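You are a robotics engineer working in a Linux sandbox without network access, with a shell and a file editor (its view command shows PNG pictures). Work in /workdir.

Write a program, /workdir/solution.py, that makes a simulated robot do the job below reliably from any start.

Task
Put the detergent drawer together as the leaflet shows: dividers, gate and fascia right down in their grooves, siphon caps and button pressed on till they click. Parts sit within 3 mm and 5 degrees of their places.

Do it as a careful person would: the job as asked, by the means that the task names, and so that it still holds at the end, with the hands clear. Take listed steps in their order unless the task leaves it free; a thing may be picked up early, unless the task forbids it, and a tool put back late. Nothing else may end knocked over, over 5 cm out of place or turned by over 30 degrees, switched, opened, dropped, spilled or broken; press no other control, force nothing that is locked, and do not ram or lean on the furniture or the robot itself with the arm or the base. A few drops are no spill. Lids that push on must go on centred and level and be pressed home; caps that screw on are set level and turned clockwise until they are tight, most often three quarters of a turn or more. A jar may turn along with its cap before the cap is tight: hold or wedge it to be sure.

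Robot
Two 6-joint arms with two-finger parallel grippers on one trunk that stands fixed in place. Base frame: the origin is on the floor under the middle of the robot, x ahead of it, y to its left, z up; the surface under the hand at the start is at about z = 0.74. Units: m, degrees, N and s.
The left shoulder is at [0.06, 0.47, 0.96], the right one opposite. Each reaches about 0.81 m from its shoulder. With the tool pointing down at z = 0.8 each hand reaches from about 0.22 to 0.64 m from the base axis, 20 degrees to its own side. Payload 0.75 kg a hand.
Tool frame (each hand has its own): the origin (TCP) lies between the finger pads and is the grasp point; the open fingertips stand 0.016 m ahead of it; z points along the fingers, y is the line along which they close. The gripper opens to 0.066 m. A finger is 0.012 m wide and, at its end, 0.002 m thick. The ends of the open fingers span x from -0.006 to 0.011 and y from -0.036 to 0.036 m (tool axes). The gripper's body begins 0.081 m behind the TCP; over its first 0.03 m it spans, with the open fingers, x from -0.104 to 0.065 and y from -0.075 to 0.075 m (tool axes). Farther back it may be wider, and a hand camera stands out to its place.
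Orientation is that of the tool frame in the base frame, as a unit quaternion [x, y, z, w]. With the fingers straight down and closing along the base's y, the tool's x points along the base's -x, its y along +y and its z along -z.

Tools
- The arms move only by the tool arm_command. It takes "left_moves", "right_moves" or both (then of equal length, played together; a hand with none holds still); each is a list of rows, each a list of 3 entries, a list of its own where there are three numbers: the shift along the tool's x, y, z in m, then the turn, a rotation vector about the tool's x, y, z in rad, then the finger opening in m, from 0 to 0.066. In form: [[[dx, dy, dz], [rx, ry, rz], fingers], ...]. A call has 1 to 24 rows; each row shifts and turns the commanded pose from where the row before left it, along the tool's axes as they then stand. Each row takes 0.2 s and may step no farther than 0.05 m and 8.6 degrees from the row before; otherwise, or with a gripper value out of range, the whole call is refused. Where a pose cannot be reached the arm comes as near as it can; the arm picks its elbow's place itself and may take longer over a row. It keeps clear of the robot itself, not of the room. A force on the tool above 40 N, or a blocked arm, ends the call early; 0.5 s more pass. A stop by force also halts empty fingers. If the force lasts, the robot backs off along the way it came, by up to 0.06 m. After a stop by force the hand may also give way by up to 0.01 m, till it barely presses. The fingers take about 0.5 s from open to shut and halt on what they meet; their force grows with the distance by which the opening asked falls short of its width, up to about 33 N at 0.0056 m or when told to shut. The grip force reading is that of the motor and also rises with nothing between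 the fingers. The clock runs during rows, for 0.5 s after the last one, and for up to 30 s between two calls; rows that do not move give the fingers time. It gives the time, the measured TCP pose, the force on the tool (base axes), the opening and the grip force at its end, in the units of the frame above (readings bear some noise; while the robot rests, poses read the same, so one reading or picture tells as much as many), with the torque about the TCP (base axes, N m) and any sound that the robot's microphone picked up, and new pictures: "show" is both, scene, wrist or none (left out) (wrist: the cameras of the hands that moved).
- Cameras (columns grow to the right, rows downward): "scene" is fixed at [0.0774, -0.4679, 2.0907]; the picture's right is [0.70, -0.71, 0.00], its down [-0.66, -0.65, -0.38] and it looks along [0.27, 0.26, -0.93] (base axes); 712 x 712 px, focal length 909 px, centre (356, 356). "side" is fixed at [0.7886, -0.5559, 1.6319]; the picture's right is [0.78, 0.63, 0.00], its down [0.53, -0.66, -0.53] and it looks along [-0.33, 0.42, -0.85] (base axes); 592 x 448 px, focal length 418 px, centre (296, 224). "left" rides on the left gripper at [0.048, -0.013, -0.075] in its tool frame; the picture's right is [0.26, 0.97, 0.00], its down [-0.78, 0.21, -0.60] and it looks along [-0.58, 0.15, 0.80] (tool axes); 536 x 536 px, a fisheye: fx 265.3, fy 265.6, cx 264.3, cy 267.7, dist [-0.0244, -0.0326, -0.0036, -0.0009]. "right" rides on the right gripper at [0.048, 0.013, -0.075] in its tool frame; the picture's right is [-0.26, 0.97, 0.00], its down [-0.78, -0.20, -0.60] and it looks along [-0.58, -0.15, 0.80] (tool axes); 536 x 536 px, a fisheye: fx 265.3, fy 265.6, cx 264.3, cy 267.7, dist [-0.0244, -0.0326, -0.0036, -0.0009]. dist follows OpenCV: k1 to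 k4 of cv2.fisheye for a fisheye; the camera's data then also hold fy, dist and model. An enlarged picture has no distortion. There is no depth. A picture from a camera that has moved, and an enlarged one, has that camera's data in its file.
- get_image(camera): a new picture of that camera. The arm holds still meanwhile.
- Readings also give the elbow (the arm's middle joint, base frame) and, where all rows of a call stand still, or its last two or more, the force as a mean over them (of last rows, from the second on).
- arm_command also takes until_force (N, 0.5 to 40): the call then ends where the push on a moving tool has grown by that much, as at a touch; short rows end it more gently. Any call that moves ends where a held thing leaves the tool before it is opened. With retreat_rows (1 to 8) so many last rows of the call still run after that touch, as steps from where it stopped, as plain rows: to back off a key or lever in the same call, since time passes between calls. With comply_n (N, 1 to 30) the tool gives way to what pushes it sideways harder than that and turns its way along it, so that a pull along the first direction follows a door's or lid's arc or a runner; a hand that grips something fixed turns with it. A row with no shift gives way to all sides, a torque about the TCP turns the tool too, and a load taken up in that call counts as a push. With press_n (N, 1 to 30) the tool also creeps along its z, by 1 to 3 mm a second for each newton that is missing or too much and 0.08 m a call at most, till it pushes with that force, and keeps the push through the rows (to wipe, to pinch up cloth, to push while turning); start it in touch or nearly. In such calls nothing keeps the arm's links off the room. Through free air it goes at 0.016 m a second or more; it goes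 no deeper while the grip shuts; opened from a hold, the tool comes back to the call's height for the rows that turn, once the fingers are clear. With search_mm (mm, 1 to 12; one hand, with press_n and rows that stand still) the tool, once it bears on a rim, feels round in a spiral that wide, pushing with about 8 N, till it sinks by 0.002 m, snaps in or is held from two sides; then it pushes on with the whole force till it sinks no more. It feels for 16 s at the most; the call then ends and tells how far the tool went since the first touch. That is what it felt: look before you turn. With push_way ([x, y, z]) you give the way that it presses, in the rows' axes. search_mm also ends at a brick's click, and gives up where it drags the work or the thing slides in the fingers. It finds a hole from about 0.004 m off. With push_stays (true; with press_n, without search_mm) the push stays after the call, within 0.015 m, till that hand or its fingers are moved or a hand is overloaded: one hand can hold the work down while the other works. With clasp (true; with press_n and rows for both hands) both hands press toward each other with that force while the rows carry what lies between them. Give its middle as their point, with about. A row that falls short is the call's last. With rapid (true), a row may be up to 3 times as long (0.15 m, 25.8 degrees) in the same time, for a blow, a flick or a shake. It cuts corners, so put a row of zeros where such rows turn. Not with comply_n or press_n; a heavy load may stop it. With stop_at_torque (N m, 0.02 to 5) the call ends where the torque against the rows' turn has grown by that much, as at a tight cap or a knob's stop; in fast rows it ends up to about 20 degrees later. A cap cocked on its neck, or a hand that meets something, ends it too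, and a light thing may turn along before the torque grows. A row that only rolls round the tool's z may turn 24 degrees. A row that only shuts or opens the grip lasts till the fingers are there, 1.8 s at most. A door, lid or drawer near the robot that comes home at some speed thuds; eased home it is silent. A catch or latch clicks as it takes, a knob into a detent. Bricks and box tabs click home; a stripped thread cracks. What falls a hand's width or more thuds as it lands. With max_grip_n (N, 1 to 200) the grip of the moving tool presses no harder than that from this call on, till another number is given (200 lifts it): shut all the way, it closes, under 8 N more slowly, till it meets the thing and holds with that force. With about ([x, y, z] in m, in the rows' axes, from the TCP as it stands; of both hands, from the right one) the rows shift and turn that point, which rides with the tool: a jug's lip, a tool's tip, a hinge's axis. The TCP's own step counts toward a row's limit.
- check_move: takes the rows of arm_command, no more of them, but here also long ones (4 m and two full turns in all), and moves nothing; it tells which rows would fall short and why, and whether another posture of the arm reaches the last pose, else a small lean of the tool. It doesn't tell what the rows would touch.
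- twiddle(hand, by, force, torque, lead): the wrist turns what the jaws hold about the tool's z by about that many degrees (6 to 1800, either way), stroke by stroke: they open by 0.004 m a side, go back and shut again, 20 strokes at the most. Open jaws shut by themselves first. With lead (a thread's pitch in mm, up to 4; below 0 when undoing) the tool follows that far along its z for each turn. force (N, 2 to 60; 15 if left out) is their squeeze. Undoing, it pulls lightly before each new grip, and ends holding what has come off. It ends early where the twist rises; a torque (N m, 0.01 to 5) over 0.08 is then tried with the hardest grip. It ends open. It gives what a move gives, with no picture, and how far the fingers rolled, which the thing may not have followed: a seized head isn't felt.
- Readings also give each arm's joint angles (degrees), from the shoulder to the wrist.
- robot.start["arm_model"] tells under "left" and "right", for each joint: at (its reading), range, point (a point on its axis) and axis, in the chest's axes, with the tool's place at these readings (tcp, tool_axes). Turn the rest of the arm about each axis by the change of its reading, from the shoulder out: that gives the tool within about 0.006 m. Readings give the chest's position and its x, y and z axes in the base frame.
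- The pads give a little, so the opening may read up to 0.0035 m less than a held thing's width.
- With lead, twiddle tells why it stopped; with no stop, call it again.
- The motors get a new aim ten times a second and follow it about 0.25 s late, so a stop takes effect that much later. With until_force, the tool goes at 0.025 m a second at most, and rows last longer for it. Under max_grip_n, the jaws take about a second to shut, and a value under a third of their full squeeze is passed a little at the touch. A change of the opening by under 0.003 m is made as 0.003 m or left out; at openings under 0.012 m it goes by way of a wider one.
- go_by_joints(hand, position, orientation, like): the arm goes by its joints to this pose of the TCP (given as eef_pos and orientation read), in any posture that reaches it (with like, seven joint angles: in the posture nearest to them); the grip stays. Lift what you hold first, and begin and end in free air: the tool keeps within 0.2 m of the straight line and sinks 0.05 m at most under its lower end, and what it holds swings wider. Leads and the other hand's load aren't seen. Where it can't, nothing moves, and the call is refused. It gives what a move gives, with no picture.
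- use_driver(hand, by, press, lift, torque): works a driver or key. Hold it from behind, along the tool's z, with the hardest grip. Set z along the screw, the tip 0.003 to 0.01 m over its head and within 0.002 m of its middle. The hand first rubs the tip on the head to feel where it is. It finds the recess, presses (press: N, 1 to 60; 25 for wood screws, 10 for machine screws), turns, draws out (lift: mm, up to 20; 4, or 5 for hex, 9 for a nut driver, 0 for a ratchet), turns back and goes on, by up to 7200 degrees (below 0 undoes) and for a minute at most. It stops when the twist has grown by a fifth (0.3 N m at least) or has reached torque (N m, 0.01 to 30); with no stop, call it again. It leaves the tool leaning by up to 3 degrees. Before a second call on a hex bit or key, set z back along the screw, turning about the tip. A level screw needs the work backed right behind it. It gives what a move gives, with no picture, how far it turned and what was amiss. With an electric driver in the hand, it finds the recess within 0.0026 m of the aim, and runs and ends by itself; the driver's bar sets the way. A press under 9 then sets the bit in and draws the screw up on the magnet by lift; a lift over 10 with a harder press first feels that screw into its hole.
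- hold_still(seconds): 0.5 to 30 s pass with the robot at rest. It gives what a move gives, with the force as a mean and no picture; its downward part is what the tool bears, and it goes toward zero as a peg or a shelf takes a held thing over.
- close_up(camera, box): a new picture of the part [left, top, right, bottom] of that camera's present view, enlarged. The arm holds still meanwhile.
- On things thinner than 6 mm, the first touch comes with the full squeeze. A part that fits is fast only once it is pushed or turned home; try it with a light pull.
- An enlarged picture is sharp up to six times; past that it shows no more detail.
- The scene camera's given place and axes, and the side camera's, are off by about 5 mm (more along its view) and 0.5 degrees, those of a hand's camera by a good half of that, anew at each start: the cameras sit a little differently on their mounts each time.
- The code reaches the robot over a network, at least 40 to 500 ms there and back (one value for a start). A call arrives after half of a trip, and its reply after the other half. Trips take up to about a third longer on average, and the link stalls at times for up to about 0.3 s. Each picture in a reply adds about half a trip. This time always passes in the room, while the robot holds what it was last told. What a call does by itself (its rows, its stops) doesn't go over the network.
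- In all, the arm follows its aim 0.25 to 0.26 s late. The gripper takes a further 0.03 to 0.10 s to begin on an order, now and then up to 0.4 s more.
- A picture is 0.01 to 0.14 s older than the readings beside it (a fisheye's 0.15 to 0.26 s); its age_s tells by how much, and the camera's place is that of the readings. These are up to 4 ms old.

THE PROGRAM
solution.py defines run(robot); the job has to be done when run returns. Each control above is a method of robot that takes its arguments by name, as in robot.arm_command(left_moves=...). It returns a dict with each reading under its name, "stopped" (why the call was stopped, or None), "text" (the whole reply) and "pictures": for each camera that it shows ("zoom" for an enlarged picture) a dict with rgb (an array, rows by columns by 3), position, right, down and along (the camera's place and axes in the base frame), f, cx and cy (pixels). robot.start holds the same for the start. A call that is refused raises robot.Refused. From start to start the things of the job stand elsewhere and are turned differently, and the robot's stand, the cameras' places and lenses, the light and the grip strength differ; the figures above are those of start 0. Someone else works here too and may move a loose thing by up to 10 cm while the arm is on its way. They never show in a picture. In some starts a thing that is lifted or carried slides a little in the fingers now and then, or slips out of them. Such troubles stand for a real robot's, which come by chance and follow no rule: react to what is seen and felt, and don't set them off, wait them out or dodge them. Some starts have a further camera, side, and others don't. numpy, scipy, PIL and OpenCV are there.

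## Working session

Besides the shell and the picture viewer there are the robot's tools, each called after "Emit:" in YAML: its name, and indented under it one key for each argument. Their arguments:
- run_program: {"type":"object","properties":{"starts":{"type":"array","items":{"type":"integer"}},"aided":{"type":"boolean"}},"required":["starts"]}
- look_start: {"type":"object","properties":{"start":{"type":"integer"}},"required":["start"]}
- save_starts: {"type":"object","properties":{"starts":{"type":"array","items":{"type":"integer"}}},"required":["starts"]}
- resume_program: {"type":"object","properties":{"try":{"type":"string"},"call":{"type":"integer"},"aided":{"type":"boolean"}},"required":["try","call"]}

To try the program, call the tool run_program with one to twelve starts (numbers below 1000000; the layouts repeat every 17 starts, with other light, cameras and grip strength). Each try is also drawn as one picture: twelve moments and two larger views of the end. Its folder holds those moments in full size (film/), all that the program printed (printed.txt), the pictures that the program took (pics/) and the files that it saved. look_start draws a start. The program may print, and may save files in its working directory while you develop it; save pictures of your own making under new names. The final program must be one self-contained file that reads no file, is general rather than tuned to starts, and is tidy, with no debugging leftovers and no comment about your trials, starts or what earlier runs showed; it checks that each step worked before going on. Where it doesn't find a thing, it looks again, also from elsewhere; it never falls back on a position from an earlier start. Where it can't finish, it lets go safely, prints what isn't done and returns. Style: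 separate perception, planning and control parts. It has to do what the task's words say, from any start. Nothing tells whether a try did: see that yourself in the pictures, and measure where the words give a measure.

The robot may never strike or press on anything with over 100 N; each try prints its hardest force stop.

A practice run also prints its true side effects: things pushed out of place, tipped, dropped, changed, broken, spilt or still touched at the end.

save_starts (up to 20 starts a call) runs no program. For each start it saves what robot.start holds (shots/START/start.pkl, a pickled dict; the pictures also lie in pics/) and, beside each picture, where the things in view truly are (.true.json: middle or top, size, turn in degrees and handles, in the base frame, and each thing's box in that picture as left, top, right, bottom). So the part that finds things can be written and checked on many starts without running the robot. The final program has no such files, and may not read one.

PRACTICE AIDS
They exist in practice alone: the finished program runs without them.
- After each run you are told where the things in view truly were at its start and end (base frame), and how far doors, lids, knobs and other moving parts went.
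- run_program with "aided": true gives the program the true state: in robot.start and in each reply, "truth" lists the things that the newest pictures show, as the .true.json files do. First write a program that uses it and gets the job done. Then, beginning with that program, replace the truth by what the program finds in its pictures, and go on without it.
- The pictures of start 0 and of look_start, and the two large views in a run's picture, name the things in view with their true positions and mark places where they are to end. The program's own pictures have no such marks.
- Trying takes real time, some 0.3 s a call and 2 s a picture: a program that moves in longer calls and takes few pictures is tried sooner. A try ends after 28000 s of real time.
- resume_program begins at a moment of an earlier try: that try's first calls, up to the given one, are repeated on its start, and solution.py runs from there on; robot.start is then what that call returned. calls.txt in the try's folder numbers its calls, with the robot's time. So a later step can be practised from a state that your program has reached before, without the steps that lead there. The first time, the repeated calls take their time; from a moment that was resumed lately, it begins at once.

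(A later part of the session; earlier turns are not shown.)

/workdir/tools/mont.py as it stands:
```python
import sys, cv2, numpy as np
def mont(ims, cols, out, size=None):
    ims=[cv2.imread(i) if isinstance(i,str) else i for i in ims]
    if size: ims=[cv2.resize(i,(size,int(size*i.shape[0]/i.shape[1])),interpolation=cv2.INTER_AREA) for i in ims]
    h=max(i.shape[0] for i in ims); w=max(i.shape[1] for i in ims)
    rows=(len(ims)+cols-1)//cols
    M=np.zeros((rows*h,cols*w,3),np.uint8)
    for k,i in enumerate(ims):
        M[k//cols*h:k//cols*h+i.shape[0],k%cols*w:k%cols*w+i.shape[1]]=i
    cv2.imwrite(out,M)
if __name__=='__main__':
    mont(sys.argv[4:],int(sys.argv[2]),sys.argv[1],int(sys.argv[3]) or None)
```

```bash
cd /workdir; cat tools/n.sh; tools/n.sh 067_start200 0 9999 | head -300
```

```text
#!/bin/bash
# n.sh RUN FROM TO : condensed notes
awk -v a=${2:-0} -v b=${3:-99999} '{c=substr($1,2)+0; if($1 ~ /^\[[0-9]/){k=(c>=a&&c<=b)} if(k)print}' /workdir/runs/$1/notes.txt | grep -v "${X:-  aim\|find\| look \|in hand\|checkpoint [^t]\|mount\|cap end\|survey}" | sed 's/np.float64//g; s/  */ /g; s/\([0-9]\.[0-9][0-9][0-9]\)[0-9]*/\1/g' | cut -c1-${W:-170}
[19 18s] next long divider -1.0 -2.0 best -1.0
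[23 51s] take long divider right -1.21 lean 3.0 [16.8 0. 42. ] 0.003 0.013
[32 68s] gripped [-0.55 -0.52 -1.31] 0.002
[34 70s] hangs 18 [61. 36. 26. 42. 46. 0. 0. 0. 1. 1.]
[36 73s] hangs 37 [74. 40. 13. 26. 38. 0. 1. 1. 1. 1.]
[42 91s] rel [-5.75 3.13 26.71 -5.63 1.64 33.72] 12.0
[42 91s] try 1 [111.5 0. 0. ] False
[44 94s] rel [-8. -0.21 6.51 -7.87 -1.94 13.84] 2.6
[50 105s] rel [-3.91 -0.04 3.56 -3.8 -0.42 10.78] 1.1
[52 108s] rel [ 1.54 -0.52 -6.27 1.68 -1.35 1.51] 1.8
[54 110s] rel [ 1.38 -0.26 -8.22 1.54 -0.47 0.12] 1.4
[56 112s] rel [ 1.18 -0.36 -10.82 1.33 -0.49 -2.57] 3.0
[56 112s] down 0.000
[58 116s] faces [0.36 0.08] 0.1 0.0
[58 116s] rel [ -0.79 -0.65 -45.18 -0.75 0.1 -41.16] 24.5
[61 120s] off seat long divider 0.35 [-0.12 -0.14 0.46] 0.824
[61 120s] next short divider None -inf best -1.0
[61 120s] station [0.33 0.01] -93 -1.0 -1.0
[65 140s] slide to [0.33 0.01] -93.061 13
[65 140s] take drawer right -5.88 lean 0.0 [72.2 56.5 46. ] 0.003 0.013
[72 152s] gripped [-0.48 -0.87 -0.38] 0.002
[78 166s] slid to [0.33 0.01] -93.581
[78 166s] next short divider -1.0 -1.0 best -1.0
[82 180s] faces [0.62 0.57] 0.13 0.1
[82 180s] take short divider left -1.18 lean 3.0 [ 2.8 0. 42. ] 0.003 0.013
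[85 185s] faces [0.58 0.35] 0.2 0.23
[87 188s] faces [0.52 0.29] 0.19 0.25
[89 191s] gripped [0.1 0.34 0.56] 0.002
[91 194s] hangs 17 [70. 25. 42. 0. 19. 0. 1. 0. 1. 1.]
[93 197s] hangs 38 [89. -0. 0. -0. -0. 0. 1. 1. 1. 1.]
[95 197s] faces [0.67 0.49] 0.19 0.25
[97 202s] faces [0.48 0.4 ] 0.06 0.25
[97 202s] rel [ 1.17 7.84 32.35 1.34 7.65 36.73] 18.7
[97 202s] try 1 [ 0. -26.5 0. ] False
[99 205s] faces [0.38 0.3 ] 0.04 0.25
[99 205s] rel [-0.3 9.27 9.39 -0.23 9.06 14.07] 0.7
[101 208s] rel [0.51 3.75 2.76 0.49 3.56 7.23] 0.9
[103 211s] rel [-0.42 0.3 -8.06 -0.07 0.14 -3.89] 4.2
[103 211s] down 0.000
[105 215s] rel [ -0.37 -0.46 -43.25 -0.38 -0.46 -43.12] 32.2
[108 219s] off seat short divider 0.45 [-0.14 -0.06 0.36] 0.462
[108 219s] next short divider -1.5 -1.5 best -1.0
[111 226s] faces [0.7 0.54] 0.19 0.25
[111 226s] take short divider left -1.61 lean 15.0 [-4.52 0. 41.04] 0.003 0.013
[121 249s] gripped [-0.31 0.19 -0.85] 0.002
[123 252s] hangs 18 [82. 51. 51. 51. 0. 1. 1. 1.]
[125 255s] hangs 38 [90. 46. 34. 32. 0. 1. 1. 1.]
[129 261s] rel [ 0.7 -8.91 29.79 0.6 -8.63 35.25] 16.5
[129 261s] try 1 [ 0. 26.5 0. ] False
[131 264s] rel [ 0.9 -9.74 7.39 1.01 -9.53 12.03] 1.7
[138 277s] rel [-0.34 -4.73 2.38 -0.7 -4.33 8.91] 1.3
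[140 280s] rel [-0.27 -1.2 -6.85 -0.65 -0.85 -0.76] 3.8
[142 282s] rel [-0.41 -1.36 -9.77 -0.88 -1.04 -3.94] 6.1
[142 282s] down 0.000
[144 286s] rel [ 0.13 0.39 -43.57 0.32 0.39 -43.58] 32.6
[147 290s] off seat short divider 0.57 [-0.08 0.05 1.37] 1.479
[147 290s] next gate -1.0 -1.0 best -1.0
[151 306s] faces [0.49 0.46] 0.06 0.25
[151 306s] take gate left -1.19 lean 3.0 [ 2.8 0. 49. ] 0.003 0.013
[154 311s] faces [0.5 0.34] 0.16 0.25
[156 313s] faces [0.56 0.45] 0.13 0.25
[158 317s] gripped [ 0.88 -0.06 0.07] 0.002
[160 319s] hangs 20 [103. 79. 83. 78. 0. 1. 1. 1.]
[162 322s] hangs 39 [93. 35. 45. 41. 0. 1. 1. 1.]
[164 322s] faces [0.58 0.49] 0.1 0.25
[166 328s] rel [ 3.27 7.6 31.02 3.4 7.42 35.39] 17.9
[166 328s] try 1 [ 0. -26.5 0. ] False
[168 331s] rel [-0.95 7.65 5.23 -0.9 7.45 9.78] 1.6
[172 338s] rel [-0.17 3.84 3.22 0.18 3.66 7.59] 1.1
[174 340s] rel [-0.49 0.56 -6.66 -0.44 0.38 -2.26] 3.3
[174 340s] down 0.000
[176 345s] rel [ 0.3 0.29 -43.21 0.6 0.29 -43.29] 33.0
[179 349s] off seat gate 0.38 [0.04 0.1 0.14] 0.270
[179 349s] next cap -9.0 -9.1 best -8.2
[187 375s] take cap right -1.34 lean 15.0 [ 9.9 0. 34.55] 0.016 0.013
[195 389s] gripped [0.19 0.08 1.65] 0.014
[197 391s] hangs 20 [112. 41. 59. 34. 37. 0. 1. 1. 1. 1.]
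[199 394s] hangs 40 [104. 23. 51. -0. 27. 0. 1. 1. 1. 1.]
[201 394s] set down at [ 0.52 -0.11 0.75] [ 1. -0. 0.]
[204 401s] lengthwise drawer [ 4.22 -0.26] [ 4. 4. 5. 6. 7. 10. 14. 12. 7. 6. 5.]
[210 411s] next cap -5.7 -5.8 best -3.9
[214 418s] take cap right -7.95 lean 39.0 [ 8.61 -0. 39.14] 0.016 0.007
[221 430s] gripped [-0.99 -0.85 0.05] 0.014
[228 443s] faces [0.41 0.49] -0.06 0.25
[228 443s] rel [ 2.46 -4.76 30.21 2.46 -4.76 30.21] 6.8
[228 443s] try 1 [0. 0. 0.] False
[231 447s] faces [0.37 0.31] 0.01 0.19
[231 447s] rel [ 0.21 -1.05 7.79 0.21 -1.05 7.79] 1.5
[236 454s] rel [ 0.46 -0.45 2.47 0.46 -0.45 2.47] 0.7
[239 457s] rel [-0.43 -0.24 0.25 -0.43 -0.24 0.25] 0.6
[242 460s] rel [-1.2 0.89 0.26 -1.2 0.89 0.26] 1.7
[244 463s] hangs 18 [87. 0. 0. 36. 0. 0. 1. 0. 1. 1.]
[246 467s] hangs 30 [93. 28. -0. -0. 38. 0. 1. 1. 1. 1.]
[252 479s] faces [0.35 0.38] -0.02 0.21
[253 479s] watched [ 1.18 0.18 -2.51 0.66 -4.15 0.38] [26. 22. 17. 15. 14. 11. 6. 4. 3. 2. -1. -9.]
[253 479s] rel [ 1.01 -0.17 31.6 1.01 -0.17 31.6 ] 1.4
[253 479s] try 2 [0. 0. 0.] True
[257 485s] watched [ 1.07 0.17 -2.39 0.26 -3.91 0.08] [31. 25. 21. 17. 14. 11. 9. 4. 3. 2. -2. -7.]
[257 485s] rel [1.17 0.14 7.9 1.17 0.14 7.9 ] 1.7
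[261 490s] watched [-0.06 -0.06 -0.11 -0.28 0.79 0.02] [ 25. 20. 18. 16. 9. 8. 4. 2. 1. -1. -4. -11.]
[261 490s] rel [0.01 0.38 1.17 0.01 0.38 1.17] 0.5
[265 494s] watched [ 0.08 0.01 -0.34 -0.08 0.45 -0.18] [ 23. 20. 17. 15. 11. 8. 4. 3. 1. -1. -4. -11.]
[265 494s] rel [-1.94 0.89 0.4 -1.94 0.89 0.4 ] 2.8
[268 497s] faces [0.37 0.27] 0.01 0.18
[269 497s] watched [ 0.07 0.05 -0.27 -0.06 0.29 -0.26] [ 25. 19. 17. 12. 8. 5. 3. 1. 0. -2. -4. -10.]
[269 497s] rel [-3.93 1.89 0.33 -3.93 1.89 0.33] 5.6
[271 502s] hangs 18 [89. 0. 89. -0. 55. 0. 1. 0. 1. 1.]
[273 505s] hangs 30 [99. -0. -0. 0. 31. 0. 1. 1. 1. 1.]
[276 508s] faces [0.34 0.39] -0.05 0.2
[277 508s] watched [ 1.2 0.27 -2.46 0.71 -4.19 0.18] [ 26. 21. 16. 14. 13. 9. 7. 4. 3. 0. -3. -10.]
[277 508s] rel [-0.34 -1.25 30.21 -0.34 -1.25 30.21] 1.5
[277 508s] try 3 [0. 0. 0.] True
[281 513s] watched [ 1.02 0.16 -2.36 0.25 -3.72 0.12] [ 29. 22. 20. 17. 13. 12. 10. 4. 4. 2. -0. -11.]
[281 513s] rel [-2.61 -1.15 9.12 -2.61 -1.15 9.12] 1.8
[285 518s] watched [-0.06 -0.08 -0.18 -0.29 0.98 -0.07] [25. 20. 19. 15. 10. 9. 5. 2. 1. 0. -4. -7.]
[285 518s] rel [-2.12 -0.26 2.78 -2.12 -0.26 2.78] 1.2
[293 530s] watched [ 1.22 0.23 -2.69 0.28 -4.11 -0.29] [ 21. 17. 14. 13. 10. 8. 6. 3. 1. -2. -5. -12.]
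[293 530s] rel [-1.38 -1.2 3.71 -1.38 -1.2 3.71] 0.2
[297 534s] watched [ 1.14 0.25 -2.63 0.5 -3.75 -0.13] [ 20. 14. 12. 10. 8. 5. 3. 1. -1. -2. -5. -11.]
[297 534s] rel [-2.4 -0.46 1.35 -2.4 -0.46 1.35] 1.5
[299 539s] hangs 17 [90. 0. 35. 36. 0. 0. 1. 0. 1. 1.]
[301 542s] hangs 31 [94. 28. -0. -0. 34. 0. 1. 1. 1. 1.]
[305 545s] watched [ 0.89 0.23 -2.01 0.73 -3.32 0.23] [ 25. 22. 17. 14. 12. 10. 7. 4. 4. 1. -4. -10.]
[305 545s] rel [ 1.85 -0.15 29.16 1.85 -0.15 29.16] 1.8
[305 545s] try 4 [0. 0. 0.] True
[309 550s] watched [ 1.16 0.12 -2.57 0.33 -4.14 0.33] [30. 22. 20. 17. 15. 11. 9. 5. 3. 1. -1. -4.]
[309 550s] rel [1.26 0.62 7.9 1.26 0.62 7.9 ] 0.7
[317 563s] watched [-0.04 -0.21 -0.06 -0.59 0.55 0.18] [ 24. 19. 17. 14. 10. 8. 3. 3. 1. -1. -4. -11.]
[317 563s] rel [0.94 1.1 2.26 0.94 1.1 2.26] 0.6
[321 567s] watched [ 1.26 0.26 -2.77 1.04 -4.27 0.36] [ 24. 18. 16. 14. 9. 8. 4. 2. 1. -1. -3. -11.]
[321 567s] rel [0.34 1.86 1.11 0.34 1.86 1.11] 1.5
[323 572s] hangs 17 [85. 0. 85. -0. 27. 0. 1. 0. 1. 1.]
[325 575s] hangs 29 [97. 0. -0. 0. 33. 0. 1. 1. 1. 1.]
[329 578s] watched [ 0.76 0.14 -1.32 0.09 -1.27 0.06] [ 25. 21. 18. 13. 12. 10. 7. 5. 3. 2. -4. -10.]
[329 578s] rel [ 0.16 1.38 30.29 0.16 1.38 30.29] 1.3
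[329 578s] try 5 [0. 0. 0.] True
[333 583s] watched [ 1.14 0.14 -2.53 0.39 -4.07 0.35] [ 29. 23. 20. 15. 14. 10. 8. 5. 4. 2. -2. -11.]
[333 583s] rel [-0.24 0.97 8.47 -0.24 0.97 8.47] 0.8
[338 590s] watched [ 1.06 0.2 -2.43 0.63 -3.77 0.27] [26. 22. 18. 16. 11. 9. 5. 3. 2. 0. -4. -7.]
[338 590s] rel [-1.4 1.9 3.57 -1.4 1.9 3.57] 1.3
[344 598s] watched [ 1.06 0.26 -2.35 0.82 -3.72 0.16] [24. 20. 17. 13. 10. 8. 7. 2. 1. -0. -2. -8.]
[344 598s] rel [-1.29 1.31 4.18 -1.29 1.31 4.18] 0.7
[348 602s] watched [-0.07 -0.01 -0.09 0.35 0.88 0.35] [ 23. 19. 16. 15. 13. 8. 6. 5. 1. -1. -5. -11.]
[348 602s] rel [-2.41 1.86 0.4 -2.41 1.86 0.4 ] 2.3
[352 606s] watched [ 1.23 0.09 -2.68 0.25 -4.03 0.07] [ 24. 20. 16. 14. 12. 8. 7. 2. 1. -1. -4. -11.]
[352 606s] rel [-3.37 2.38 0.99 -3.37 2.38 0.99] 3.7
[354 611s] hangs 18 [85. 0. 85. -0. 55. 0. 1. 0. 1. 1.]
[356 614s] hangs 30 [94. 26. -0. 0. 48. 0. 1. 1. 1. 1.]
[360 617s] watched [ 0.98 0.23 -2.17 0.4 -3.57 -0.07] [26. 20. 16. 14. 13. 9. 6. 5. 3. 2. -4. -9.]
[360 617s] rel [ 2.35 -1.16 29.19 2.35 -1.16 29.19] 2.2
[360 617s] try 6 [0. 0. 0.] True
[364 621s] watched [ 1.03 0.17 -2.32 0.05 -3.85 -0.09] [ 30. 24. 21. 16. 16. 13. 11. 7. 5. 3. 1. -11.]
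[364 621s] rel [ 0.07 -1.02 8.15 0.07 -1.02 8.15] 1.0
[371 634s] faces [0.38 0.31] 0.0 0.15
[372 634s] watched [ 1.1 0.06 -2.5 -0.01 -4. 0.19] [ 26. 22. 18. 15. 11. 10. 7. 3. 2. 0. -3. -12.]
[372 634s] rel [ 1.43 -1.23 4.02 1.43 -1.23 4.02] 0.9
[375 638s] faces [0.4 0.28] 0.02 0.15
[376 638s] watched [ 0.99 0.33 -2.24 0.4 -3.57 -0.5 ] [ 25. 19. 15. 13. 10. 9. 5. 3. 2. -0. -3. -13.]
[376 638s] rel [-0.3 -1.01 1.05 -0.3 -1.01 1.05] 1.5
[378 643s] hangs 16 [84. 0. 84. -0. 37. 0. 1. 0. 1. 1.]
[380 646s] hangs 31 [99. 0. -0. 0. 60. 0. 1. 1. 1. 1.]
[383 649s] faces [0.41 0.32] 0.06 0.17
[384 649s] watched [ 0.87 0.19 -1.87 -0.24 -2.41 -0.52] [ 22. 17. 16. 11. 9. 7. 4. 3. 2. -0. -4. -11.]
[384 649s] rel [-1.28 -2.77 31.52 -1.28 -2.77 31.52] 1.7
[384 649s] try 7 [0. 0. 0.] True
[387 654s] faces [0.38 0.27] 0.04 0.23
[388 654s] watched [ 1.1 0.15 -2.45 0.17 -4.04 0.12] [ 29. 26. 22. 19. 16. 14. 9. 6. 4. 2. -0. -10.]
[388 654s] rel [-3.09 -2.34 10.12 -3.09 -2.34 10.12] 0.9
[391 658s] faces [0.4 0.29] 0.02 0.25
[392 658s] watched [ 1.07 0.14 -2.48 0.17 -3.76 0.06] [ 25. 21. 18. 15. 14. 8. 4. 2. 2. 1. -2. -11.]
[392 658s] rel [-2.28 -1.11 3.15 -2.28 -1.11 3.15] 1.2
[395 663s] faces [0.35 0.27] 0.02 0.25
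[396 663s] watched [ 1.09 0.12 -2.47 0.15 -3.83 0.09] [ 31. 25. 20. 18. 15. 10. 9. 5. 3. -0. -4. -11.]
[396 663s] rel [-2.18 -2.56 2.65 -2.18 -2.56 2.65] 0.9
[399 667s] faces [0.36 0.26] 0.03 0.25
[400 667s] watched [-0.09 -0. -0.02 -0.06 0.85 -0.04] [ 25. 21. 17. 14. 11. 8. 6. 3. 1. -0. -5. -11.]
[400 667s] rel [-4.57 -1.79 0.33 -4.57 -1.79 0.33] 3.0
[404 671s] watched [ 1.14 0.37 -2.51 0.72 -3.92 -0.4 ] [ 23. 19. 16. 13. 11. 6. 4. 3. 1. 0. -2. -11.]
[404 671s] rel [-5.73 -1.12 0.97 -5.73 -1.12 0.97] 4.7
[406 676s] hangs 18 [88. 0. 86. -0. 0. 0. 1. 0. 1. 1.]
[408 679s] hangs 30 [95. 28. -0. 0. 42. 0. 1. 1. 1. 1.]
[411 682s] faces [0.39 0.31] 0.05 0.25
[412 682s] watched [ 0.94 0.14 -2.14 0.25 -3.63 -0.04] [27. 21. 17. 13. 9. 7. 5. 4. 3. -0. -5. -9.]
[412 682s] rel [ 4.62 1. 30.52 4.62 1. 30.52] 3.1
[412 682s] try 8 [0. 0. 0.] True
[416 687s] watched [ 1.06 0.22 -2.43 0.45 -3.97 0.14] [ 29. 22. 20. 14. 13. 9. 6. 5. 4. 2. -3. -11.]
[416 687s] rel [3.18 1.69 6.82 3.18 1.69 6.82] 1.0
[422 696s] watched [ 1.01 0.18 -2.28 0.27 -3.72 0. ] [ 26. 21. 17. 14. 12. 9. 7. 5. 4. 2. -5. -12.]
[422 696s] rel [2.09 2.16 2.45 2.09 2.16 2.45] 0.6
[426 701s] watched [-0.01 -0.06 -0.04 -0.56 0.44 -0.2 ] [ 22. 19. 16. 13. 11. 9. 6. 5. 3. 2. -2. -12.]
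[426 701s] rel [-0.39 2.98 0.38 -0.39 2.98 0.38] 4.1
[430 705s] watched [ 0.19 -0.01 -0.42 -0.43 0. -0.19] [ 23. 20. 16. 14. 12. 10. 7. 6. 3. 2. -4. -12.]
[430 705s] rel [-1.44 3.72 0.42 -1.44 3.72 0.42] 5.6
[432 710s] hangs 19 [86. 0. 0. 0. 0. 0. 1. 0. 1. 1.]
[434 713s] hangs 30 [92. 54. -0. 17. -0. 0. 1. 1. 1. 1.]
[435 716s] TROUBLE the cap does not enter its guide
[435 716s] checkpoint trouble
[446 733s] next cap None -inf best -inf
[446 733s] set down at [ 0.47 -0.12 0.74] [0. 0. 1.]
[456 770s] faces [0.38 0.34] 0.01 0.0
[456 770s] next cap -1.0 -1.1 best -1.0
[461 789s] next cap -4.2 -4.3 best -4.1
[468 804s] next cap None -inf best -inf
[472 824s] take cap right -8.4 lean 45.0 [-9.43 -2.53 5.2 ] 0.016 0.013
[480 839s] gripped [-0.8 -1.55 0.35] 0.015
[483 842s] set down at [0.5 0.01 0.75] [-0.97 -0.26 0. ]
[493 865s] faces [0.54 0.43] 0.05 0.01
[493 865s] next cap -8.0 -7.9 best -5.3
[493 865s] station [ 0.4 -0.11] -2 -5.3 -5.3
[497 887s] faces [0.73 0.48] 0.16 0.06
[497 887s] slide to [ 0.4 -0.11] -2.428 12
[497 887s] take drawer left -10.1 lean 0.0 [-113.5 30.8 46. ] 0.003 0.013
[504 899s] gripped [ 0.16 0.4 -0.06] 0.002
[510 912s] slid to [ 0.4 -0.11] -2.932
[510 912s] next cap -5.3 -5.3 best -5.3
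[514 921s] take cap left -5.35 lean 31.0 [ 8.13 0. 36.92] 0.016 0.013
[521 933s] gripped [ 0.49 -0.65 0.93] 0.015
[529 958s] faces [0.37 0.36] -0.01 0.22
[532 958s] watched [ 0.26 -0.02 -0.62 0.19 -0.86 0.04] [ 33. 28. 25. 20. 17. 14. 8. 7. 5. 3. -2. -10.]
[532 958s] rel [ 0.71 -0.79 30.64 0.71 -0.79 30.64] 1.1
[532 958s] try 9 [0. 0. 0.] True
[536 964s] watched [ 0.01 -0.05 -0.06 -0.12 0.29 -0.04] [39. 35. 34. 28. 20. 19. 15. 13. 10. 5. 2. -8.]
[536 964s] rel [ 1.64 -0.02 8.6 1.64 -0.02 8.6 ] 2.3
[541 971s] watched [ 0.17 -0.06 -0.2 -0.06 0.51 -0.07] [34. 30. 27. 25. 23. 21. 19. 17. 14. 13. 5. -3.]
[541 971s] rel [ 0.18 -0.01 2.91 0.18 -0.01 2.91] 0.3
[545 975s] watched [ 0.41 -0.11 -0.56 -0.38 0.97 -0.37] [21. 13. 11. 9. 7. 5. 3. 2. 0. -1. -3. -5.]
[545 975s] rel [ 0.33 -0.03 -5.99 0.33 -0.03 -5.99] 0.5
[545 975s] down 0.010
[551 992s] off seat cap 0.73 [-0.14 -0.04 1.34] 1.365
[555 1005s] off seat cap 0.38 [-0.04 0.14 1.35] 1.372
[560 1016s] SOUND ['heard: snap']
[560 1016s] pressed 9 0.0 [ 1.21 1.45 -6.28] [-0.44 -0.75 9.63] proud 0.1
[564 1020s] off seat cap 0.38 [ 0.01 -0. -0.3 ] -0.273
[564 1020s] next cap None -inf best -inf
[568 1038s] take cap right -7.39 lean 26.0 [10.63 2.85 26.2 ] 0.016 0.013
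[577 1055s] gripped [ 0.41 0.55 -0.44] 0.015
[579 1058s] hangs 30 [89. -0. 39. -0. 0. 1. 0. 1.]
[581 1060s] hangs 41 [95. -0. 0. -0. 0. 1. 1. 1.]
[583 1060s] set down at [ 0.61 -0.28 0.75] [0.97 0.26 0. ]
[592 1077s] next cap -7.9 -inf best -3.8
[592 1077s] station [ 0.4 -0.05] -74 -4.0 -4.0
[595 1089s] slide to [ 0.4 -0.05] -73.763 8
[595 1089s] take drawer right -3.59 lean 0.0 [ 16.8 -56.5 46. ] 0.003 0.013
[602 1101s] gripped [-0.88 -0.07 -0.53] 0.002
[608 1112s] slid to [ 0.4 -0.05] -73.772
[608 1112s] next cap -4.0 -4.0 best -3.7
[613 1127s] take cap right -3.98 lean 32.0 [ 8.13 0. 36.92] 0.016 0.013
[622 1142s] gripped [-1.08 1.32 0.38] 0.015
[629 1154s] rel [-4.51 -0.45 32.61 -4.51 -0.45 32.61] 6.4
[629 1154s] try 1 [0. 0. 0.] False
[632 1158s] rel [-0.17 0.44 7.97 -0.17 0.44 7.97] 0.6
[635 1162s] rel [0.1 0.02 3.44 0.1 0.02 3.44] 0.1
[638 1165s] rel [-0.59 0.54 -4.92 -0.59 0.54 -4.92] 0.8
[638 1165s] down 0.011
[642 1172s] faces [0.53 0.48] 0.01 0.21
[642 1172s] off seat cap 0.48 [-0.12 -0.1 1.36] 1.423
[645 1179s] off seat cap 0.34 [-0.13 0.1 0.92] 0.944
[649 1188s] SOUND ['heard: snap']
[649 1188s] pressed 9 0.0 [ 2.23 1.5 -4.72] [-1.3 -1.62 9.23] proud -0.7
[653 1193s] off seat cap 0.35 [-0.07 0.09 -0.08] -0.039
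[653 1193s] next cover -1.9 -1.9 best -1.9
[658 1211s] take cover right -1.91 lean 30.0 [-8.17 0. 24.56] 0.005 0.013
[661 1216s] lengthwise drawer [-3.62 -0.13] [-3. -3. -3. -3. 4. 4. -1. -3. -4. -6. -6.]
[665 1222s] gripped [ 0.22 -1.61 -0.71] 0.005
[667 1225s] hangs 18 [130. -0. -0. 130. 24. 0. 0. 1. 1. 0. 1. 1.]
[669 1228s] hangs 38 [115. -0. -0. 23. 0. 0. 0. 1. 1. 1. 1. 1.]
[673 1234s] rel [-2.05 -0.85 31.68 -2.04 -1.07 31.35] 2.0
[673 1234s] try 1 [60. 0. 0.] False
[675 1238s] rel [-0.04 0.79 8.93 -0.04 0.77 8.89] 0.7
[680 1247s] rel [-0.08 0.61 3.32 -0.08 0.6 3.45] 0.6
[682 1249s] rel [-1. 0.59 -3.52 -1. 0.33 -3.17] 1.0
[682 1249s] down 0.000
[684 1252s] rel [ 1.1 -0.66 -5.48 1.1 -0.23 -4.98] 1.1
[687 1257s] off seat cover 0.66 [ 0.95 -0.4 0.32] 0.631
[687 1257s] next button -3.6 -3.3 best -3.3
[692 1269s] next button None -inf best -inf
[697 1291s] take button right -1.08 lean 7.0 [-11.04 0. 24.28] 0.022 0.013
[706 1315s] gripped [ 1.33 -2.51 1.08] 0.021
[709 1318s] set down at [ 0.44 -0.29 0.76] [-1. 0. 0.]
[718 1331s] next button -2.8 -2.8 best -2.8
[722 1339s] take button right -2.91 lean 38.0 [-7.42 0. 29.22] 0.022 0.013
[725 1346s] lengthwise drawer [-4.73 0.04] [ -2. -2. -2. 7. -3. 4. -8. -9. -10. -9. -9.]
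[725 1346s] lies otherwise
[726 1351s] next button -3.1 -3.1 best -3.1
[730 1357s] TROUBLE the button is not where it was
[730 1357s] checkpoint trouble
[759 1408s] faces [0.52 0.52] 0.03 0.0
[764 1426s] next button -1.3 -1.3 best -1.3
[769 1442s] take button right -1.99 lean 12.0 [-0. -0.27 31.83] 0.016 0.013
[774 1461s] lies otherwise
[775 1466s] next button -1.2 -1.2 best -1.2
[779 1473s] take button right -1.23 lean 18.0 [ 0.27 -0. 31.83] 0.022 0.013
[787 1492s] gripped [ 0.22 -0.46 1.24] 0.0
[788 1493s] TROUBLE the fingers missed the button
[788 1493s] checkpoint trouble
[819 1555s] faces [0.52 0.5 ] 0.05 0.0
[824 1573s] next button -2.2 -2.2 best -2.2
[828 1588s] take button right -2.29 lean 23.0 [ 0. -1.81 31.7 ] 0.016 0.013
[837 1613s] gripped [ 0.33 1.46 -0.01] 0.0
[838 1614s] TROUBLE the fingers missed the button
```

```bash
cd /workdir; X="  aim\|mount\|cap end" W=220 tools/n.sh 067_start200 686 800 | head -200; cat tools/v.sh; ls runs/067_start200 | grep -E "look(69|70|71|72|73|74|75|76|77|78)[0-9]" | grep jpg
```

```text
[686 1257s] checkpoint released
[687 1257s] look 206 [-0.31 0.72 0.11 0.18 0.06 -0.04] drawe:0.72 gate:0.42 long :0.59 divid:0.65 sipho:0.45 cover:0.66
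[687 1257s] off seat cover 0.66 [ 0.95 -0.4 0.32] 0.631
[687 1257s] checkpoint done cover
[687 1257s] next button -3.6 -3.3 best -3.3
[691 1269s] look 207 [ 1.88 1.09 -1.11 0.29 0.21 0.28] sipho:0.69 butto:0.57
[692 1269s] look 208 [ 0.98 1.66 -1.65 0.47 -0.18 0.13] sipho:0.59 butto:0.70
[692 1269s] next button None -inf best -inf
[696 1291s] look 209 [-3.19 -1.78 -1.64 -0.48 0.21 -0.12] sipho:0.60 butto:0.69
[697 1291s] look 210 [ 0.15 0.17 -1.3 0.02 0.34 -0.24] sipho:0.50 butto:0.72
[697 1291s] take button right -1.08 lean 7.0 [-11.04 0. 24.28] 0.022 0.013
[702 1306s] look 211 [-0.78 0.04 0.23 0.63 0.93 0.34] sipho:0.70 butto:0.61
[704 1311s] look 212 [-0.17 -0.11 -0.22 -0.25 0.43 0.08] sipho:0.65 butto:0.68
[706 1315s] gripped [ 1.33 -2.51 1.08] 0.021
[709 1318s] in hand [0. 0. 0. 0. 0. 0.]
[709 1318s] look 213 [-0.27 0.22 0.66 0.16 0.38 0.12] sipho:0.76 butto:0.67
[709 1318s] set down at [ 0.44 -0.29 0.76] [-1. 0. 0.]
[712 1322s] in hand [0. 0. 0. 0. 0. 0.]
[712 1322s] look 214 [-0.23 0.42 -0.16 0.19 -0.49 -0.01] sipho:0.68 butto:0.48
[718 1331s] look 215 [-0.02 0.25 0.28 0.03 -0.19 0.13] sipho:0.71 butto:0.34
[718 1331s] next button -2.8 -2.8 best -2.8
[721 1339s] look 216 [ 1.15 -0.63 -0.04 -0.16 -0.2 0.1 ] drawe:0.21 sipho:0.77 cover:0.84 butto:0.23
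[722 1339s] look 217 [-0.4 0.58 -0.14 0.19 0.17 0.08] sipho:0.79 butto:0.35
[722 1339s] take button right -2.91 lean 38.0 [-7.42 0. 29.22] 0.022 0.013
[725 1346s] lengthwise drawer [-4.73 0.04] [ -2. -2. -2. 7. -3. 4. -8. -9. -10. -9. -9.]
[725 1346s] look 218 [-0.45 1.09 0.51 0.44 -0.03 0.04] drawe:0.75 sipho:0.78 butto:0.23
[725 1346s] lies otherwise
[726 1351s] next button -3.1 -3.1 best -3.1
[729 1357s] look 219 [ 0.98 -0.66 0.14 -0.24 -0.11 0.03] drawe:0.25 sipho:0.77 cover:0.83 butto:0.21
[730 1357s] look 220 [-0.41 0.39 -0.06 0.06 0.14 -0.05] sipho:0.77 butto:0.10
[730 1357s] TROUBLE the button is not where it was
[730 1357s] checkpoint trouble
[740 1371s] find siphon board 0.72 [ 0.44 -0.31 0.75] [0. 0. 1.]
[740 1371s] find divider board 0.76 [0.39 0.25 0.75] [-0. 0. 1.]
[740 1371s] find leaflet 0.69 [0.71 0.03 0.87] [-0.01 -0.01 1. ]
[740 1371s] find button 0.15 [0.33 0.22 0.76] [-0.01 1. 0.01]
[740 1371s] find fascia 0.54 [0.39 0.32 0.78] [-0. 0. 1.]
[740 1371s] survey [('drawer', (0.66)), ('gate', 0.0), ('long divider', 0.0), ('short divider', 0.0), ('short divider', 0.0), ('cap', 0.0), ('cover', 0.0), ('cap', 0.0), ('divider board', (0.76)), ('siphon board', (0.72)
[756 1371s] find siphon board 0.69 [ 0.44 -0.31 0.75] [0. 0. 1.]
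[756 1371s] find divider board 0.74 [0.39 0.25 0.75] [-0. 0. 1.]
[756 1371s] find leaflet 0.59 [0.71 0.03 0.87] [-0. -0.01 1. ]
[756 1371s] find button 0.11 [0.45 0.25 0.76] [0.02 1. 0. ]
[756 1371s] find fascia 0.46 [0.39 0.32 0.79] [0. 0. 1.]
[756 1371s] survey [('drawer', (0.66)), ('gate', 0.0), ('long divider', 0.0), ('short divider', 0.0), ('short divider', 0.0), ('cap', 0.0), ('cover', 0.0), ('cap', 0.0), ('divider board', (0.74)), ('siphon board', (0.69)
[759 1408s] look 221 [-0.79 -0.89 -0.73 -0.06 0.16 0.09] drawe:0.67 long :0.57 divid:0.69 fasci:0.51
[759 1408s] faces [0.52 0.52] 0.03 0.0
[759 1408s] find button 0.0 [0.98 0.7 0.75] [0. 1. 0.]
[764 1426s] look 222 [-0.06 0.19 0.34 -0.02 0.06 0.04] drawe:0.38 long :0.33 cover:0.51 sipho:0.77
[764 1426s] find button 0.34 [ 0.36 -0.38 0.76] [ 0.01 -0.01 1. ]
[764 1426s] next button -1.3 -1.3 best -1.3
[768 1442s] look 223 [ 1.31 0.53 0.04 0.03 -0.94 -0.01] drawe:0.37 sipho:0.75 butto:0.49
[769 1442s] look 224 [ 0.19 -0.39 -0.24 -0.2 -0.11 0.1 ] drawe:0.47 sipho:0.73 butto:0.51
[769 1442s] take button right -1.99 lean 12.0 [-0. -0.27 31.83] 0.016 0.013
[774 1461s] look 225 [-0.73 1.58 -1.18 0.25 0.39 0.16] sipho:0.66 butto:0.50
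[774 1461s] lies otherwise
[775 1466s] next button -1.2 -1.2 best -1.2
[778 1473s] look 226 [-0.08 -0.07 -0.73 0.16 0.12 0.01] sipho:0.72 butto:0.46
[779 1473s] look 227 [-0.17 0.12 -0.11 0.06 0.11 0.04] sipho:0.73 butto:0.50
[779 1473s] take button right -1.23 lean 18.0 [ 0.27 -0. 31.83] 0.022 0.013
[782 1481s] look 228 [ 0.17 0.45 -0.01 -0.01 -0.08 0.07] sipho:0.69 butto:0.48
[784 1486s] look 229 [-0.09 0.17 0.12 0.03 -0.05 -0.07] sipho:0.65 butto:0.47
[787 1492s] gripped [ 0.22 -0.46 1.24] 0.0
[788 1493s] TROUBLE the fingers missed the button
[788 1493s] checkpoint trouble
[800 1506s] find siphon board 0.7 [ 0.44 -0.31 0.75] [0. 0. 1.]
[800 1506s] find divider board 0.75 [0.39 0.25 0.75] [-0. 0. 1.]
[800 1506s] find leaflet 0.62 [0.71 0.03 0.87] [-0. -0.01 1. ]
[800 1506s] find button 0.09 [0.45 0.25 0.76] [-0.01 1. 0.01]
[800 1506s] find fascia 0.46 [0.39 0.32 0.78] [-0. 0. 1.]
[800 1506s] survey [('drawer', (0.67)), ('gate', 0.0), ('long divider', 0.0), ('short divider', 0.0), ('short divider', 0.0), ('cap', 0.0), ('cover', 0.0), ('cap', 0.0), ('divider board', (0.75)), ('siphon board', (0.7))
#!/bin/bash
# v.sh RUN COLS SIZE n1 n2d ...
cd /workdir; r=$1; c=$2; s=$3; shift 3; rm -f view/a.png; f=""
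for n in "$@"; do k=${n%d}; d=""; [ $k != $n ] && d=d; f="$f $(printf runs/$r/look%03d$d.jpg $k)"; done
python3 tools/mont.py view/a.png $c $s $f
```

```bash
cd /workdir; tools/v.sh 067_start200 4 420 211 212 213 214 215 216 217 218 222 223 224 225
```

```text
(no output)
```

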